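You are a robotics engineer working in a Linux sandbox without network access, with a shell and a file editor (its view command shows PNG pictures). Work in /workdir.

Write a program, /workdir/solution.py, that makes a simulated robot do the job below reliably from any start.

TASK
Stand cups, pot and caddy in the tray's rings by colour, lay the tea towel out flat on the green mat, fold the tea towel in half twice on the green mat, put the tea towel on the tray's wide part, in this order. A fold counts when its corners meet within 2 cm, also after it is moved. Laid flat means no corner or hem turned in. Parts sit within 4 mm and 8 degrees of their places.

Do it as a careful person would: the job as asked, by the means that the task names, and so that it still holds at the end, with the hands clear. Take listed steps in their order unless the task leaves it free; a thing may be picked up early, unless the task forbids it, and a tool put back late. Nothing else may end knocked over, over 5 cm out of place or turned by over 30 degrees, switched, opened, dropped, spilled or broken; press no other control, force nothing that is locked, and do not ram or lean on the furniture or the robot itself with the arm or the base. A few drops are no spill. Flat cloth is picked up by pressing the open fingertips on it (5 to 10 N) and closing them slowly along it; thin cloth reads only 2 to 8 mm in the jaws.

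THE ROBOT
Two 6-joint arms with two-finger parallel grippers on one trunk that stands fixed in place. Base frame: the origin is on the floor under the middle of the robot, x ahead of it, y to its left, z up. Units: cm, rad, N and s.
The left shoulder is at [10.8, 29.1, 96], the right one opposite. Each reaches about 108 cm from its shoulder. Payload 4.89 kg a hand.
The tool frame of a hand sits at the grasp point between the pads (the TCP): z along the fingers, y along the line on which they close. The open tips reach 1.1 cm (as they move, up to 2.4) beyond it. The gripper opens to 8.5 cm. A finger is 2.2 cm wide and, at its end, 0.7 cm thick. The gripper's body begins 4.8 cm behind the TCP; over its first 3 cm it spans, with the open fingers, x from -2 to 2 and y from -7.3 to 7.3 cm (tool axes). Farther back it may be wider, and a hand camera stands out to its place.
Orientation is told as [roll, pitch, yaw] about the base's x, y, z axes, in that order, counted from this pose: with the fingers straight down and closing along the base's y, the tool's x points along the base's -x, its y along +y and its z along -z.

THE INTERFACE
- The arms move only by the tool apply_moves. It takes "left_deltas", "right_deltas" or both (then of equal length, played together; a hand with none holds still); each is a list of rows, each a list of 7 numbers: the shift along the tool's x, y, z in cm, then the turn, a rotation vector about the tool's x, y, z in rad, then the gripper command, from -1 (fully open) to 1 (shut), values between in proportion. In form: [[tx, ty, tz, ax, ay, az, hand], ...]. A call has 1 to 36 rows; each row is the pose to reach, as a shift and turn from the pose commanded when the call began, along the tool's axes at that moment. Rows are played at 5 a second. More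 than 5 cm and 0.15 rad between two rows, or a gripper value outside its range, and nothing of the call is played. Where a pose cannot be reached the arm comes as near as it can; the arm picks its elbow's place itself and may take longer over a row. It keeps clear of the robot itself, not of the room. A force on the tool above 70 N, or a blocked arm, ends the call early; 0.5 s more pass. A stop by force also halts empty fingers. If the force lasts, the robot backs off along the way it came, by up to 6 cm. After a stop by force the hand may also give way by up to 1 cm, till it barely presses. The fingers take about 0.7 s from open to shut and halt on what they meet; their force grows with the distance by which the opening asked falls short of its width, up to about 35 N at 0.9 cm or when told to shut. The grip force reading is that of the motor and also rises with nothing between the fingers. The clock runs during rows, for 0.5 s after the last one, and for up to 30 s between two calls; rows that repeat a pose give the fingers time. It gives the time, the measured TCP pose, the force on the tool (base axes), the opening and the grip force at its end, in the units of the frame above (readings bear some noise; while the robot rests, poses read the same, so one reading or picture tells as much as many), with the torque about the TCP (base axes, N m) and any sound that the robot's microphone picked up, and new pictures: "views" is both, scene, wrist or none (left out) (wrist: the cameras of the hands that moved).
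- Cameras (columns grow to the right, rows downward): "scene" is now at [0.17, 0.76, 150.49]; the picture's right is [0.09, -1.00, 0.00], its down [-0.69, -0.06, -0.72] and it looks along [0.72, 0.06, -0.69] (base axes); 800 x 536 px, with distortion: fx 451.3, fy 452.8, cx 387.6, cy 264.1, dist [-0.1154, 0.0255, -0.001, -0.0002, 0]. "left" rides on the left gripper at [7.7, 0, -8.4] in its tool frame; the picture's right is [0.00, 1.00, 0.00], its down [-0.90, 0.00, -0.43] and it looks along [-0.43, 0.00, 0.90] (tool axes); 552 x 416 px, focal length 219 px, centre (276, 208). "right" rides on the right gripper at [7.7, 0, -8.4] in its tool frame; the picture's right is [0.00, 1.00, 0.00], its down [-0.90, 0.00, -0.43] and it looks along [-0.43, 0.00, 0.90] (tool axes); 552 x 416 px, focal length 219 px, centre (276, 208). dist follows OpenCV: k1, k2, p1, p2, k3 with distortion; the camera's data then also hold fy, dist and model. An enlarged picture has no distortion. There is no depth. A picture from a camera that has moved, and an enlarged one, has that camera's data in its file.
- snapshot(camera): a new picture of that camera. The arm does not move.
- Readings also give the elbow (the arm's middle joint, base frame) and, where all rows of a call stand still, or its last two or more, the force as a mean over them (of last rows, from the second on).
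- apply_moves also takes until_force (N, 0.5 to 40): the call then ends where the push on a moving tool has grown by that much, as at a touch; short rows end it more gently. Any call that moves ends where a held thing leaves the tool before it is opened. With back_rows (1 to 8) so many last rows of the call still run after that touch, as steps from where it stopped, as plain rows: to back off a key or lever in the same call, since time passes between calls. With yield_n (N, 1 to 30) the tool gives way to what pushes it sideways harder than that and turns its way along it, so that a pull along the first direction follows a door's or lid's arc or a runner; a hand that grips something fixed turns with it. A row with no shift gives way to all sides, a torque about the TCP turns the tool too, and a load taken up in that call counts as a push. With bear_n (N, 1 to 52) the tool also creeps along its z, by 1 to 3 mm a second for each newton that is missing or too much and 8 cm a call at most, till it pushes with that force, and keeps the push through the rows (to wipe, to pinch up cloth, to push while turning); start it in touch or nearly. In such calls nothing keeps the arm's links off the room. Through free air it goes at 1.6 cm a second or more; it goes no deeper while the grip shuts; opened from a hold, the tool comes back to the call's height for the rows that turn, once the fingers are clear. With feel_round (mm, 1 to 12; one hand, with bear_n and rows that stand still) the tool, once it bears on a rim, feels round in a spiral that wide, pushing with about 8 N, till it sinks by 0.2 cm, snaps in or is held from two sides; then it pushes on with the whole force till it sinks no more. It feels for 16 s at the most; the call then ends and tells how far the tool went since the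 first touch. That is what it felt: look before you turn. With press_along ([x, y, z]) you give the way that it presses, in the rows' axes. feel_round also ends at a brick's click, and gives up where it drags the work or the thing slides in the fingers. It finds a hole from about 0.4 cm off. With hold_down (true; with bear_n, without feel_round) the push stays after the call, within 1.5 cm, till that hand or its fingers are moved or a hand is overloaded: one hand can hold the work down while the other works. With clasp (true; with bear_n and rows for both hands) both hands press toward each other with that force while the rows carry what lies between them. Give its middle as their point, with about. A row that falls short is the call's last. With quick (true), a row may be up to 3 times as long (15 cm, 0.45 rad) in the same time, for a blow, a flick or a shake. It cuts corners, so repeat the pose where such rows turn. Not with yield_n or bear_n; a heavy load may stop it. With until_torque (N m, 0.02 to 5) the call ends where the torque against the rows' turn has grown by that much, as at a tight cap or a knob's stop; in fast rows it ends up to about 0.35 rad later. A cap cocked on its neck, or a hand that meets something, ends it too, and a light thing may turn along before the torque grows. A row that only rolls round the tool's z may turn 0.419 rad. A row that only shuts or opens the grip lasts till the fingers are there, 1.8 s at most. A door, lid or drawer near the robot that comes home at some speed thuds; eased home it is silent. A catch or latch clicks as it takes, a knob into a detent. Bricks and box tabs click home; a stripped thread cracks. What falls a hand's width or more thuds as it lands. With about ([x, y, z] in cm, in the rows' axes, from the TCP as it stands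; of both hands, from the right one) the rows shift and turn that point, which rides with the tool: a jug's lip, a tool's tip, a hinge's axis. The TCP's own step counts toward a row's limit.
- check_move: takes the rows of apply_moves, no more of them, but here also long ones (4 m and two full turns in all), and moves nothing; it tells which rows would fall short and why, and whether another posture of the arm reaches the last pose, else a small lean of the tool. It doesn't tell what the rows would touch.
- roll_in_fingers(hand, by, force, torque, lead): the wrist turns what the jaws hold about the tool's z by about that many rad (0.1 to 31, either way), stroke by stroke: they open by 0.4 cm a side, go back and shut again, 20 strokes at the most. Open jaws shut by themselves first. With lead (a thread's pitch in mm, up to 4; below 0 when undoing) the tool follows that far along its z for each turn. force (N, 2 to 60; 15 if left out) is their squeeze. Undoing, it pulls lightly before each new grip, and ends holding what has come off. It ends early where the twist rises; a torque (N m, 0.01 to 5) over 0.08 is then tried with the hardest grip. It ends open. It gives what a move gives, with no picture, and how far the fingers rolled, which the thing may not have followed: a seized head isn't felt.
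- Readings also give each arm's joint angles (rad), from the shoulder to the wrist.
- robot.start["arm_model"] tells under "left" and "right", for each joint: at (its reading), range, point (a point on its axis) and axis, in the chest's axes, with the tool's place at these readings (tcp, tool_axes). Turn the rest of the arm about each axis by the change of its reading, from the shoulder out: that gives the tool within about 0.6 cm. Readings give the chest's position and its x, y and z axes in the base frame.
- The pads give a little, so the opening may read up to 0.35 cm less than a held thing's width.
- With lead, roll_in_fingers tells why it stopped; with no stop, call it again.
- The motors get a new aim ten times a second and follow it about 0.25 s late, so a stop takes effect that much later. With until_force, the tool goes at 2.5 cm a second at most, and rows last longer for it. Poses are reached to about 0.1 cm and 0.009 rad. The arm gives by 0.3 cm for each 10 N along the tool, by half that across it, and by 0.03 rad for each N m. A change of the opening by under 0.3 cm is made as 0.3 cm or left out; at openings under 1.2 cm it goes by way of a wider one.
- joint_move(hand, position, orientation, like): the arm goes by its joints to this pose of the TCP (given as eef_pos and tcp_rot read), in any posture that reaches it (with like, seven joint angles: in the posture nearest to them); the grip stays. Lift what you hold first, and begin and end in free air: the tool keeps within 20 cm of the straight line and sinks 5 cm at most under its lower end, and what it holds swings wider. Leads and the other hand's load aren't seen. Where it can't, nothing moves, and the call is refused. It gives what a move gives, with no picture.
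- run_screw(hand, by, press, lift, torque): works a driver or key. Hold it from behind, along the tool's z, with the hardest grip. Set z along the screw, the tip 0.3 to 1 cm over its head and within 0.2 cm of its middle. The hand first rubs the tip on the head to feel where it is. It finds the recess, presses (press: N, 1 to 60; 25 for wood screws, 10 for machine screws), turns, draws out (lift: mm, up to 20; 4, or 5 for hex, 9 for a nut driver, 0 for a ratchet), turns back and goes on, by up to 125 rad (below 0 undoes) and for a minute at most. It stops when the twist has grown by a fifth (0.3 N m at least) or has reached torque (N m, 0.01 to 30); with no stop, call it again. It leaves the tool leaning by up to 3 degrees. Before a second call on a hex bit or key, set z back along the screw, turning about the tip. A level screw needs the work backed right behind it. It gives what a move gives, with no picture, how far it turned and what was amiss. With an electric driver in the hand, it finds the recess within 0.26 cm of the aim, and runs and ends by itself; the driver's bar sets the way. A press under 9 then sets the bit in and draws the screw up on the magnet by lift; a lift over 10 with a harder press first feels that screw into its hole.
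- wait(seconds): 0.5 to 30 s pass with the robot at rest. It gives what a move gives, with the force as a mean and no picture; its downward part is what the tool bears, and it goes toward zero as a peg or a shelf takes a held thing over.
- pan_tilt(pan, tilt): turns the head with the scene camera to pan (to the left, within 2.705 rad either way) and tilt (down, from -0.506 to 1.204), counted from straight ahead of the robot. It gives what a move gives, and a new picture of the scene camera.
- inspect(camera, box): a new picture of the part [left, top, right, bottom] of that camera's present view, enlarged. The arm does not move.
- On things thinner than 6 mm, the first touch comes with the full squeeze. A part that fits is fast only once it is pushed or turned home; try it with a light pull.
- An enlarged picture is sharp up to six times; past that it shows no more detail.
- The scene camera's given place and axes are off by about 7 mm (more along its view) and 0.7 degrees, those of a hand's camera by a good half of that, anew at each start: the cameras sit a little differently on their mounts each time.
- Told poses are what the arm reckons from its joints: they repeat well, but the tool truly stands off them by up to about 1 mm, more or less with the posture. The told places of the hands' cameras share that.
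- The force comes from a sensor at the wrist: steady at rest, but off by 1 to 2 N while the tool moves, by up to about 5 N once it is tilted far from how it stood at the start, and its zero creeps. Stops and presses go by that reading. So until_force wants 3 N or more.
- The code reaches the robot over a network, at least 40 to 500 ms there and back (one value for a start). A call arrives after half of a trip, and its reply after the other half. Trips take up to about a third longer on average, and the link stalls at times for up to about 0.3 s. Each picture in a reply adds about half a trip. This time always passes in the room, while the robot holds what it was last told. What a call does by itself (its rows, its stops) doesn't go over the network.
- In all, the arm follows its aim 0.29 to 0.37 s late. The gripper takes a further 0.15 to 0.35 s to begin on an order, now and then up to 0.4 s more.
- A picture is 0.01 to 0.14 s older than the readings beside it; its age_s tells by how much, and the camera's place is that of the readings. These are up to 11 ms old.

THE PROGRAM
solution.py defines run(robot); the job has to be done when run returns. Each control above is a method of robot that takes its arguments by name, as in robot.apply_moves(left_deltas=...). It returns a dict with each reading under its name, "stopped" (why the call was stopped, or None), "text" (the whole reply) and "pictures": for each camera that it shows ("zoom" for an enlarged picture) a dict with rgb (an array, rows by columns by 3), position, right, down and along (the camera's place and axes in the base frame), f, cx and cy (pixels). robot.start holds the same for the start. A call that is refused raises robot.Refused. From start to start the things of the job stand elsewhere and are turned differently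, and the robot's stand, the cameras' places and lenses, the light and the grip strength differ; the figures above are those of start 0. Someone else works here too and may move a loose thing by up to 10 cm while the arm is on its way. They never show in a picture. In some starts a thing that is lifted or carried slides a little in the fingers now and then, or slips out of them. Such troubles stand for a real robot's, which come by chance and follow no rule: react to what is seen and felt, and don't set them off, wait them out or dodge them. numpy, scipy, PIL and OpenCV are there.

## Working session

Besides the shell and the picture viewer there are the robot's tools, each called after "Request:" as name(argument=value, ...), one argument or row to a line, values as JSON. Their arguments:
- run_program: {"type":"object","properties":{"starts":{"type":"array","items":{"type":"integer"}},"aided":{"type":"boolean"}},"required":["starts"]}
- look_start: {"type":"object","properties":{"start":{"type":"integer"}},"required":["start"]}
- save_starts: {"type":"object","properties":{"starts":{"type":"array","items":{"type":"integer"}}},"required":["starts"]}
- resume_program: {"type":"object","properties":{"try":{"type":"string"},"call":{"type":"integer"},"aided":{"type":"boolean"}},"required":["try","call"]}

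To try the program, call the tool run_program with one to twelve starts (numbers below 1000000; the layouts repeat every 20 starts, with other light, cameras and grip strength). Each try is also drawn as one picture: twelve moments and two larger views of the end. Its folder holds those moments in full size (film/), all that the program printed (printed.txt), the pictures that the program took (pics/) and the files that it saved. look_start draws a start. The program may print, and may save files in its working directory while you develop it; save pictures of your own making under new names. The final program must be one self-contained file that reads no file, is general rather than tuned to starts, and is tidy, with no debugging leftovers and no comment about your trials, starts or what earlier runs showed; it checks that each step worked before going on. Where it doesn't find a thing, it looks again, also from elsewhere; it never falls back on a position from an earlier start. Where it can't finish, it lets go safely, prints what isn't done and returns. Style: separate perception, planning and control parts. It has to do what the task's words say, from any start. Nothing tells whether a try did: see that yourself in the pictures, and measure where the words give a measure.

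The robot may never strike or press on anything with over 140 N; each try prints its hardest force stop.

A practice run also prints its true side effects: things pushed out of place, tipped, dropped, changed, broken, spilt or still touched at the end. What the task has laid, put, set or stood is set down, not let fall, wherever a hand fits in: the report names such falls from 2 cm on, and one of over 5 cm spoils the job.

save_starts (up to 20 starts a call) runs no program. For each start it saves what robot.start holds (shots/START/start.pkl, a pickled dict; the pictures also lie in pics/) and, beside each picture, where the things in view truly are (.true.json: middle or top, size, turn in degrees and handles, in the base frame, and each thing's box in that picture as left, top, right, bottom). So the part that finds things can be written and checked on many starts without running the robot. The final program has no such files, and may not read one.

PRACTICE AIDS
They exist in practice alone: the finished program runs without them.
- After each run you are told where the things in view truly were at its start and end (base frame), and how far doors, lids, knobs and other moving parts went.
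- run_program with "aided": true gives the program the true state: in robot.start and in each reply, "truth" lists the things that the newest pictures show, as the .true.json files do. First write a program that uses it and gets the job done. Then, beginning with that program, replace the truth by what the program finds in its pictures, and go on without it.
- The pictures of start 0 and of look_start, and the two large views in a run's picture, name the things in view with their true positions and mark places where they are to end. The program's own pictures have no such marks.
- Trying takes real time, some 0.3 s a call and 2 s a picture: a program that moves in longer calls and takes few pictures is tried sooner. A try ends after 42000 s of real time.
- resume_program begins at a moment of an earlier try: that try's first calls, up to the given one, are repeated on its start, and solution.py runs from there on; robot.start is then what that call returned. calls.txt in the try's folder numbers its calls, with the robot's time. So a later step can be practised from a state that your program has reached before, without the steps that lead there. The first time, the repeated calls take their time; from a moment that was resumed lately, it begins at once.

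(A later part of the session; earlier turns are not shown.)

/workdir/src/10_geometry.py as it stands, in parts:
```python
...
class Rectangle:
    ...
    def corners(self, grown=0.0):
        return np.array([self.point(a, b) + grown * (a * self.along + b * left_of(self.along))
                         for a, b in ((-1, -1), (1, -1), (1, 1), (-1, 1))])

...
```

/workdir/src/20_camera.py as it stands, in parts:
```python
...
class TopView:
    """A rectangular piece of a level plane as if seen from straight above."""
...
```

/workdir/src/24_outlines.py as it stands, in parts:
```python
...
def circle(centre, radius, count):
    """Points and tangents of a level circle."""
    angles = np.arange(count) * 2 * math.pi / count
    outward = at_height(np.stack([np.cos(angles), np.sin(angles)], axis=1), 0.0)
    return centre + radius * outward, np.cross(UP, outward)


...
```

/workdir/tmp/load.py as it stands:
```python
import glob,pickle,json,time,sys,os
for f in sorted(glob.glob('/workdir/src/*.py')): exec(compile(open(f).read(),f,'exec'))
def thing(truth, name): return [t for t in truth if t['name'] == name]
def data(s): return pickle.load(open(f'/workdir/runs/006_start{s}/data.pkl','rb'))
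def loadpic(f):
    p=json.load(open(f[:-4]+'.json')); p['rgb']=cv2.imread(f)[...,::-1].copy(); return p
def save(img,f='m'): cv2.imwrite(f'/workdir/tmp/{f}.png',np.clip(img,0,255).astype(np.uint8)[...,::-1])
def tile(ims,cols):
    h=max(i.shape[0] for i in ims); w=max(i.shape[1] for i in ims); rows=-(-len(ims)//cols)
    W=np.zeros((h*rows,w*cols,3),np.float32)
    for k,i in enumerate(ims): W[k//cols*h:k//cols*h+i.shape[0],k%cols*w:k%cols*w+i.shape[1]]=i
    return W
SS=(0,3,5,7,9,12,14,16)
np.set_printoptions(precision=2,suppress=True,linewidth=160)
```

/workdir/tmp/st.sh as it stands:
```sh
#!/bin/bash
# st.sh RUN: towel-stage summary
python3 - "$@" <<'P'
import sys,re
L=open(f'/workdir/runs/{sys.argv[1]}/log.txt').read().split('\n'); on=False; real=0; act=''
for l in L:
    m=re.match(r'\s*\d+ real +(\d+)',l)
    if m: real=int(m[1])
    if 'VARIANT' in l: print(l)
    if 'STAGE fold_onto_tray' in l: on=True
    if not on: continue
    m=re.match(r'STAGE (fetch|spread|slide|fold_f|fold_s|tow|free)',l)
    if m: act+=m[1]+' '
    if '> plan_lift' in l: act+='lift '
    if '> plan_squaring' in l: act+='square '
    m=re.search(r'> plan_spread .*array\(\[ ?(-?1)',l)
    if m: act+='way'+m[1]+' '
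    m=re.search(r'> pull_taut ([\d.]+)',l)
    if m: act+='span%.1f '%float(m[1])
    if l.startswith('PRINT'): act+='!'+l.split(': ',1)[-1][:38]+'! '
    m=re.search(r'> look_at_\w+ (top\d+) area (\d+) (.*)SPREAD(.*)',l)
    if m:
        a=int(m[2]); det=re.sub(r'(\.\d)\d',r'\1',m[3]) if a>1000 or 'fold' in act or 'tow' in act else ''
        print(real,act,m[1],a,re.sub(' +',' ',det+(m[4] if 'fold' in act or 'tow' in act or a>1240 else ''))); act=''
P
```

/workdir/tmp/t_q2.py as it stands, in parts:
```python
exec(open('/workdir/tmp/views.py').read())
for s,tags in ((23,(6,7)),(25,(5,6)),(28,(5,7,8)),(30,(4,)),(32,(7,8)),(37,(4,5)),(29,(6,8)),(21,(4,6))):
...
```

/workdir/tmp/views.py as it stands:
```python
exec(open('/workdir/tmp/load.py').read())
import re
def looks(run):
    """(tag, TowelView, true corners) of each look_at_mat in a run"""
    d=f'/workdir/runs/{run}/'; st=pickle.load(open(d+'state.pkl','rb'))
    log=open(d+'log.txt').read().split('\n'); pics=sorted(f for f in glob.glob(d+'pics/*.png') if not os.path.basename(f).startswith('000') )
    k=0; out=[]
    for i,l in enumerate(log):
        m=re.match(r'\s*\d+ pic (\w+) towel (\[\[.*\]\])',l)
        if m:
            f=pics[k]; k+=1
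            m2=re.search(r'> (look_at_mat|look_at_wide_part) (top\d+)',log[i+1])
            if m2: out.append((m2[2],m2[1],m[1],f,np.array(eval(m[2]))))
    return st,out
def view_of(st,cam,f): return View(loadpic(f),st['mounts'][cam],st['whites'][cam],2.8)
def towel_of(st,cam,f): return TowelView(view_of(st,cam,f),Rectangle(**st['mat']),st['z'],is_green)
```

```bash
cd /workdir; for s in 47 51 53 56 59; do echo "== $s"; tmp/st.sh 023_start$s | sed -e 's/ dir [0-9]*//; s/\[ *\([0-9]*\)\.[0-9]* -[0-9. ]*\] d/x\1 d/' | cut -c1-150; done
```

```text
== 47
VARIANT 7 f1 6.0 f2 6.0 lean2 0.95
736  top1 0 
1161 fetch  top2 717 
1533 way-1 spread span45.3  top3 685 
1876 way1 spread span39.7  top4 548 
2178 way1 spread span39.0  top5 529 
2497 way-1 spread span40.0  top6 479 
2808 way-1 spread span43.5  top7 510 
3074 way1 lift  top8 409 
3442 way-1 spread span47.0  top9 613 
3813 way1 spread span37.1  top10 1045 x82 d[28.3 21.9] b[41.3 42.4] skew 0.8 mf 3.0 
3883 slide  top11 1228 x75 d[26.5 30.3] b[43.3 42.3] skew 0.4 mf 1.9 
3951 slide  top12 1273 x81 d[29.3 29.1] b[42.8 43.5] skew 1.7 mf 1.5 [27.4 28.9 42.1 41.7 52.2 48.7]
4024 slide  top13 1278 x75 d[29.3 29.2] b[43.2 43.2] skew 1.8 mf 1.3 [27.7 28.9 42.5 41.5 52.5 48.8]
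4098 square  top14 1297 x75 d[29.4 29.5] b[43.6 43.7 ] skew 0.6 mf 1.4 [27.6 29.1 43. 42.1 52.4 49.8]
4406 way1 spread span40.1  top15 1249 x81 d[28.4 28.4] b[43.3 43.8] skew 0.8 mf 1.4 [26.6 28.2 42.4 42.1 51.6 49.1]
4489 slide  top16 1286 x75 d[29.1 29.4] b[43.3 43.7] skew 0.9 mf 1.3 [27.4 28.8 42.9 42.1 52.2 49.7]
4559 slide  top17 1274 x81 d[29.2 28.9] b[42.8 43.8] skew 0.7 mf 1.4 [27.8 29.3 42.1 42.2 52. 49.8]
4634 slide  top18 1292 x75 d[29.4 29.3] b[43.5 43.5] skew 0.8 mf 1.3 [27.7 29.3 43. 42. 52.5 49.9]
4934 way1 spread span40.3  top19 1250 x81 d[29.0 28.1] b[42.8 43.9] skew 0.6 mf 1.5 [26.4 29.2 42.4 42.3 51.7 49.5]
5019 slide  top20 1285 x75 d[29.0 29.5] b[43.3 43.7] skew 0.7 mf 1.3 [27.3 29.1 43.1 42.1 52.3 49.9]
5101 slide  top21 1285 x81 d[29.3 29.2] b[43.1 43.8] skew 0.7 mf 1.4 [27.8 29.4 42.5 42.3 52.3 49.9]
5193 slide  top22 1291 x74 d[29.3 29.4] b[43.4 43.7] skew 0.9 mf 1.4 [27.7 29.3 42.9 42.2 52.4 50. ]
5386 way-1 spread !the fingers did not catch the towel.! free  top23 1227 x74 d[29.0 26.8] b[43.9 43.1] skew 1.4 mf 1.3 [25.3 28.9 43.1 41.9 51.7 49. 
5686 way1 spread span40.3  top24 1257 x81 d[28.7 28.6 ] b[43.2 43.7] skew 0.7 mf 1.4 [26.6 28.6 42.6 42.4 51.9 49.3]
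5771 slide  top25 1287 x75 d[29.2 29.3] b[43.5 43.7 ] skew 0.7 mf 1.2 [27.4 29.2 43.2 42.4 52.5 50.1]
5852 square  top26 1295 x75 d[29.4 29.3] b[43.5 43.8] skew 0.2 mf 1.3 [27.5 29.4 43.3 42.4 52.3 50.5]
5929 slide  top27 1292 x81 d[29.4 29.2] b[43.3 43.8] skew 0.2 mf 1.3 [27.9 29.7 42.7 42.5 52.4 50.4]
== 51
VARIANT 8 f1 4.3 f2 8.4 lean2 0.95
571  top1 0 
963 fetch  top2 523 
1297 way1 spread span41.0  top3 810 
1563 way-1 spread span40.4  top4 1125 x67 d[26.1 25.5] b[42.6 43.4] skew 1.4 mf 1.1 
1621 slide  top5 1268 x71 d[29.4 29.2] b[42.3 43.4] skew 1.0 mf 0.5 [29.1 28.7 42.4 42.8 51.8 51.2]
1673 slide  top6 1159 x66 d[26.7 26.5] b[43.1 43.1] skew 1.2 mf 0.5 
1729 slide  top7 1277 x71 d[29.5 28.9] b[43.1 43.4] skew 1.1 mf 0.4 [29.3 28.9 43.1 42.8 52.3 51.5]
1776 square  top8 1298 x71 d[29.6 29.3] b[43.6 43.6] skew 0.3 mf 0.3 [29.3 29.1 43.5 42.9 52.1 52.2]
2067 fold_f  top9 660 x70 d[29.7 29.9] b[21.8 21.9] skew 0.1 mf 0.5 [29.3 29.5 0.4 0.7 29.9 28.9]
2417 fold_s  top10 325 x63 d[15.4 14.5 ] b[21.1 22.1] skew 0.7 mf 2.0 [2.3 1.1 1.1 2.8 0.5 2.6]
2823 tow  top11 434 [95.4 37.6] d[17.9 17.0] b[23.4 25.7] skew 2.4 mf 2.7 [3.4 0.8 1.2 3.4 0.5 3. ]
2833 !the folded towel's corners do not meet! free  top12 0  [3.4 0.8 1.2 3.4 0.5 3. ]
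3225 fetch  top13 344 
3239 lift !the left arm fell short of a pose.! free  top14 343 
3450 lift  top15 345 
3778 way-1 spread span34.5  top16 454 
4136 way-1 spread span52.4  top17 528 
4515 way1 spread span34.5  top18 1053 x76 d[28.9 27.5] b[36.6 38.8] skew 1.7 mf 4.2 
4581 slide  top19 1085 x70 d[27.8 28.4] b[36.2 40.3] skew 1.1 mf 1.8 
4875 way-1 spread span39.6  top20 1192 x67 d[27.1 27.7] b[43.3 42.9] skew 1.7 mf 1.2 
4951 slide  top21 1275 x72 d[28.9 29.5] b[43.0 43.3] skew 1.4 mf 0.5 [29.2 29. 42.3 42.9 52.3 50.9]
5013 square  top22 1292 x72 d[29.2 29.5] b[43.4 43.6] skew 0.5 mf 0.4 [29.3 29.2 42.8 43.2 52.2 51.8]
5321 fold_f  top23 662 x70 d[30.1 29.6] b[21.8 21.8] skew 0.1 mf 0.6 [29.6 29.1 0.6 0.3 29.7 29. ]
5672 fold_s  top24 634 x70 d[29.6 28.0] b[21.7 21.8] skew 0.3 mf 0.8 [28.8 28. 1. 0.4 29. 27.8]
5938  top25 596 
== 53
VARIANT 9 f1 6.0 f2 6.0 lean2 0.95
675  top1 0 
1074 fetch  top2 447 
1381 way-1 spread span39.2  top3 1173 x72 d[26.4 28.0] b[43.4 42.2] skew 0.6 mf 1.2 
1435 slide  top4 1282 x77 d[29.4 29.4] b[43.3 43.0] skew 1.5 mf 0.4 [28.7 29.3 42.4 43.1 52.6 50.7]
1487 square  top5 1297 x77 d[29.4 29.5] b[43.7 43.3 ] skew 0.4 mf 0.5 [28.8 29.6 42.9 43.5 52.6 51.7]
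1746 fold_f  top6 635 x75 d[29.8 29.8] b[21.0 20.9] skew 0.2 mf 0.7 [29.1 29.7 0.7 0.6 29.7 29.1]
2100 fold_s  top7 357 x68 d[18.0 14.6] b[21.5 22.0] skew 0.1 mf 1.8 [0.6 3. 1.4 3.6 4.2 0.9]
2104 !the folded towel's corners do not meet! free  top8 357 x68 d[18.0 14.6] b[21.6 22.0] skew 0.1 mf 1.7 [0.6 3. 1.4 3.6 4.2 0.9]
2381 lift  top9 590 
2572 way-1 spread !the fingers did not catch the towel.! free  top10 584 x71 d[14.3 15.5] b[37.7 42.6] skew 5.2 mf 1.8 [ 9.8 9. 33.1 32.6 39.9 24.8]
2886 way1 spread span39.9  top11 985 
2952 slide  top12 1147 x77 d[27.1 29.4 ] b[39.6 42.7] skew 5.5 mf 3.7 
3011 slide  top13 1178 x82 d[25.6 30.2] b[43.6 41.1] skew 0.3 mf 4.4 
3065 slide  top14 1187 x76 d[28.4 29.4] b[42.8 40.1] skew 0.0 mf 5.4 
3308 way-1 spread span36.7  top15 1204 x72 d[26. 29.4] b[42.8 43.5] skew 0.8 mf 0.9 
3373 slide  top16 1276 x78 d[29.3 29.2] b[42.8 43.6] skew 1.6 mf 1.1 [27.5 29.2 43. 41.4 52.7 49. ]
3424 slide  top17 1233 x72 d[28.1 28.2] b[43.0 43.7] skew 1.7 mf 1.1 
3484 slide  top18 1281 x77 d[29.3 29.3] b[43.0 43.6] skew 1.7 mf 1.1 [27.7 29.4 43.1 41.5 52.8 49.2]
3736 way-1 spread span40.6  top19 1193 x72 d[27.9 26.6] b[43.1 43.5] skew 2.1 mf 1.2 
3789 slide  top20 1279 x77 d[29.2 29.2] b[43.1 43.6] skew 1.6 mf 1.1 [27. 29.3 42.9 41.7 52.7 48.9]
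3844 slide  top21 1208 x72 d[27.4 27.7] b[43.2 43.5] skew 1.4 mf 1.1 
3903 slide  top22 1280 x77 d[29.2 29.2] b[43.2 43.6 ] skew 1.7 mf 1.1 [27.4 29.4 42.9 41.7 52.8 49. ]
4221 way-1 spread span40.6  top23 1131 x73 d[25.7 25.8] b[43.0 44.1] skew 1.5 mf 1.1 
4289 slide  top24 1279 x77 d[29.3 29.2] b[43.0 43.6] skew 1.6 mf 1.1 [27.5 29.3 43. 41.6 52.8 49.1]
4361 slide  top25 1214 x72 d[27.4 27.9 ] b[43.4 43.6 ] skew 1.4 mf 1.1 
4434 slide  top26 1284 x77 d[29.3 29.3] b[43.0 43.6] skew 1.5 mf 1.1 [27.6 29.5 43.2 41.6 52.9 49.2]
4713 way-1 spread span40.5  top27 1161 x72 d[26.5 26.2] b[43.0 44.1] skew 1.9 mf 1.0 
4793 slide  top28 1283 x77 d[29.3 29.3] b[43.1 43.7] skew 1.6 mf 1.1 [27.1 29.4 43.1 41.6 52.6 49.2]
4868 slide  top29 1208 x72 d[27.4 27.6] b[43.3 43.6] skew 1.6 mf 1.1 
4938 slide  top30 1288 x77 d[29.3 29.4 ] b[43.3 43.7] skew 1.6 mf 1.1 [27.6 29.5 43.2 41.9 53. 49.4]
5246 way-1 spread span40.6  top31 1194 x72 d[27.3 27.0] b[43.1 44.0] skew 1.7 mf 1.1 
5319 slide  top32 1282 x77 d[29.3 29.2] b[43.2 43.7] skew 1.6 mf 1.1 [27.1 29.2 43. 41.7 52.7 49. ]
5388 slide  top33 1208 x72 d[27.3 27.6] b[43.5 43.5] skew 1.5 mf 1.1 
5464 slide  top34 1286 x77 d[29.3 29.3 ] b[43.3 43.7] skew 1.7 mf 1.1 [27.6 29.3 43.1 41.9 53. 49.3]
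5759 way-1 spread span40.5  top35 1190 x72 d[27.5 26.7] b[43.0 43.9] skew 2.1 mf 1.0 
5843 slide  top36 1282 x77 d[29.3 29.3] b[42.9 43.8] skew 1.6 mf 1.1 [27.2 29.3 43. 41.5 52.5 49.1]
5907 square  top37 1297 x77 d[29.3 29.5] b[43.5 43.8] skew 0.7 mf 1.1 [27.2 29.4 43.2 42.1 52.6 49.8]
5969 square  top38 1302 x77 d[29.4 29.5] b[43.6 43.8] skew 0.2 mf 1.1 [27. 29.4 43.2 42.2 52.3 50. ]
== 56
VARIANT 10 f1 4.3 f2 6.0 lean2 0.95
664  top1 0 
1073 fetch  top2 523 
1410 way-1 spread span45.8  top3 690 
1555 way1 spread !the fingers did not catch the towel.! free  top4 728 x61 d[24.5 9.5] b[42.0 45.8] skew 6.2 mf 1.4 [21.9 14.2 37.6 42.8 48.3 28.8]
1791 way1 spread span39.5  top5 1175 x76 d[26.8 27.0] b[43.4 42.8] skew 2.3 mf 0.9 
1845 slide  top6 1277 x71 d[29.2 29.3] b[43.7 42.6] skew 1.8 mf 0.4 [29.3 29.4 42.2 43.2 52.5 51.1]
1892 square  top7 1302 x71 d[29.4 29.5] b[43.7 43.6] skew 0.3 mf 0.4 [29.5 29.5 43.2 43.4 52.4 52.3]
2154 fold_f  top8 668 x70 d[29.9 29.9] b[22.0 21.9] skew 0.1 mf 0.3 [29.4 29.5 0.4 0.6 29.8 29.1]
2481 fold_s  top9 343 x63 d[16.6 14.2] b[21.9 21.9] skew 0.6 mf 1.1 [0.4 0.3 2.1 2. 2.2 1.8]
2908 tow  top10 345 [90.0 40.9] d[20.6 19.2] b[19.8 14.9] skew 0.9 mf 1.7 [2.7 1.9 2.2 1.3 3.9 1.3]
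2919 !the folded towel's corners do not meet! free  top11 0  [2.7 1.9 2.2 1.3 3.9 1.3]
3257 fetch  top12 629 
3365 way1 spread !the fingers did not catch the towel.! free  top13 633 x65 d[12.5 18.3] b[38.3 44.5] skew 1.0 mf 2.8 [ 8.4 7.6 35.2 38.6 34.1 38. ]
3698 way-1 spread span41.7  top14 649 
4062 way1 spread span48.0  top15 580 
4426 way1 spread span38.6  top16 1044 x78 d[21.7 27.9] b[41.2 42.7] skew 1.2 mf 2.9 
4501 slide  top17 1266 x71 d[29.2 29.3] b[43.3 42.5] skew 1.5 mf 1.0 [27.2 28.6 42.7 41.6 51.6 49.4]
4572 slide  top18 1259 x77 d[29.0 28.8] b[43.2 43.3 ] skew 1.6 mf 1.0 [27.7 28.8 42.3 42.1 51.8 49.7]
4633 slide  top19 1273 x71 d[29.2 29.3] b[43.2 43.0] skew 1.5 mf 0.9 [27.8 28.8 42.5 41.9 51.8 49.8]
4940 way1 spread span40.4  top20 1260 x76 d[29.0 28.6] b[43.2 43.4] skew 1.5 mf 1.1 [27.5 28. 42.4 42.2 51.6 49.6]
5016 slide  top21 1276 x70 d[29.3 29.2 ] b[43.2 43.3] skew 1.3 mf 1.0 [27.8 28.4 42.6 42.2 51.8 49.9]
5095 slide  top22 1273 x76 d[29.2 29.0] b[43.1 43.5] skew 1.3 mf 1.1 [28. 28.8 42.3 42.4 51.9 50.1]
5162 slide  top23 1280 x70 d[29.2 29.3] b[43.3 43.4] skew 1.2 mf 0.7 [28.3 28.8 42.6 42.5 51.9 50.6]
5221 square  top24 1292 x70 d[29.3 29.4] b[43.5 43.5] skew 0.2 mf 0.9 [28.3 28.9 42.9 42.7 51.8 51.1]
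5597 way-1 spread span40.4  top25 1170 x67 d[25.7 27.1] b[43.7 43.7] skew 0.6 mf 1.6 
5671 slide  top26 1288 x72 d[29.4 29.2] b[43.6 43.5] skew 0.2 mf 1.3 [28. 29. 43. 41.9 51.7 50.6]
5738 slide  top27 1199 x67 d[26.9 27.5] b[43.8 43.4] skew 0.3 mf 0.5 
5817 slide  top28 1294 x72 d[29.4 29.3] b[43.7 43.6] skew 0.0 mf 0.8 [28.5 29. 43.1 42.4 51.7 51.3]
== 59
VARIANT 11 f1 6.0 f2 8.4 lean2 0.95
743  top1 0 
1052 fetch  top2 543 
1366 way1 spread span47.6  top3 772 
1591 way1 spread span40.4  top4 1099 x78 d[31.5 21.8] b[43.2 42.6] skew 2.1 mf 10.5 
1650 slide  top5 1247 x71 d[29.0 28.9] b[43.5 42.2] skew 1.2 mf 1.9 [28.7 24.6 42.1 42.5 48.5 51.4]
1713 slide  top6 1257 x78 d[30.4 27.3] b[43.1 43.1] skew 0.0 mf 10.8 [29.1 24.8 42.7 42.4 49.2 51.4]
1772 slide  top7 1276 x71 d[28.9 29.5] b[43.3 43.0] skew 1.5 mf 0.5 [29. 29.4 42.7 43.4 52.4 51.6]
1816 square  top8 1292 x71 d[29.1 29.6] b[43.5 43.4] skew 0.4 mf 0.4 [29.2 29.5 43.2 43.5 52.3 52.4]
2050 fold_f  top9 639 x70 d[29.7 29.5] b[20.4 22.2] skew 0.6 mf 0.7 [29.3 29.4 1.9 0.4 28.9 29.8]
2380 fold_s  top10 341 x62 d[14.7 15.4] b[23.0 21.7] skew 1.1 mf 1.5 [0.6 1.7 3.5 2. 1.8 3.7]
2405 !dev: bad packet.! free  top11 341 
2587 lift !stopped in row 25 (left hand): the hel! free  top12 43 
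2912 fetch  top13 321 
3168 lift  top14 264 
3186 lift !the left arm fell short of a pose.! free  top15 264 
3201 lift !the left arm fell short of a pose.! free  top16 264 
3217 lift !the left arm fell short of a pose.! free  top17 264 
3489 lift  top18 505 
3736 way-1 spread !the towel slipped out of the fingers.! free  top19 0  [22.1 11.8 3.5 6.9 15.3 18.7]
4110 fetch  top20 305 
4389 lift  top21 402 
4761 way-1 spread span42.8  top22 592 
5046 way1 spread span30.0  top23 1206 x76 d[32.4 27.3] b[40.5 43.4] skew 6.7 mf 9.6 
5122 slide  top24 1220 x70 d[28.7 29.2] b[40.7 43.3] skew 2.8 mf 2.4 
5192 slide  top25 1230 x76 d[28.7 29.3] b[40.8 43.8] skew 2.7 mf 2.6 
5264 slide  top26 1237 x70 d[28.6 29.6] b[40.7 44.0] skew 2.8 mf 2.1 
5553 way-1 spread span40.6  top27 1187 x67 d[27.1 27.3] b[43.2 43.2 ] skew 0.2 mf 1.0 
5627 slide  top28 1278 x72 d[29.2 29.3] b[43.2 43.5 ] skew 0.0 mf 1.4 [29.2 27.6 41.4 43. 51.7 50.1]
5688 slide  top29 1196 x67 d[27.3 27.1] b[43.4 43.4] skew 0.2 mf 1.5 
5773 slide  top30 1282 x72 d[29.1 29.4] b[43.3 43.6] skew 0.1 mf 1.2 [29.3 27.9 41.5 43.4 51.9 50.4]
```

```bash
cd /workdir; python3 - <<'E'
import cv2,numpy as np,re
# close-ups of persistent corner flaps
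exec(open('/workdir/tmp/views.py').read())
ims=[]
for s,tags in ((22,(5,9)),(24,(7,15)),(29,(6,20)),(35,(11,23))):
    st,ls=looks(f'023_start{s}')
    for tag,kind,cam,f,c in ls:
        if int(tag[3:]) in tags:
            v=view_of(st,cam,f); tw=towel_of(st,cam,f); q=tw.quadrangle
            k=q.corners[np.argmax([np.linalg.norm(c[:,:2]-k,axis=1).min() for k in q.corners])]
            t=TopView(v,k-7,k+7,72.2,0.05); im=np.ascontiguousarray(np.clip(t.rgb,0,255).astype(np.uint8))
            for p in c: cv2.circle(im,tuple(int(x) for x in ((p[:2]-t.low)/0.05)[::-1]),4,(255,0,0),1)
            im=np.ascontiguousarray(im[::-1,::-1]); cv2.putText(im,f'{s} {tag} {np.round(k)}',(3,14),0,.45,(255,255,0)); ims.append(im[:280,:280])
save(tile(ims,4))
E
```

```text
(no output)
```

View /workdir/tmp/m.png

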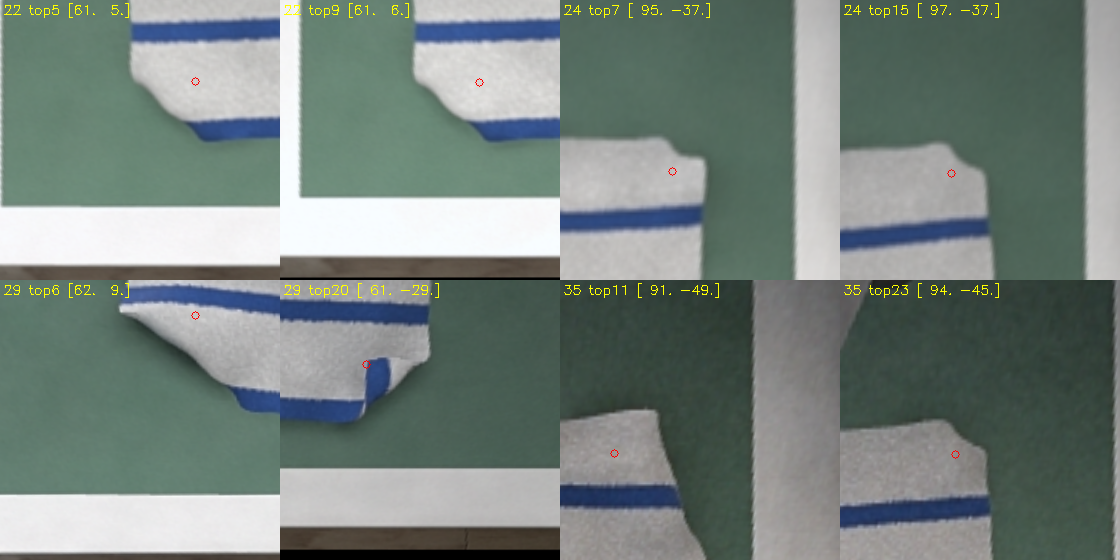

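```bash
cd /workdir; wc -l src/*.py
```

```text
    16 src/00_head.py
   170 src/10_geometry.py
   140 src/20_camera.py
   117 src/22_mat.py
   120 src/24_outlines.py
   223 src/26_things.py
   164 src/30_towel.py
   105 src/40_reach.py
   102 src/42_grasps.py
   191 src/44_pinches.py
    83 src/46_tracks.py
   143 src/60_rig.py
    72 src/62_cloth.py
    96 src/70_table.py
   161 src/72_tea_set.py
   157 src/74_towel.py
   120 src/76_folds.py
    34 src/90_run.py
  2214 total
```

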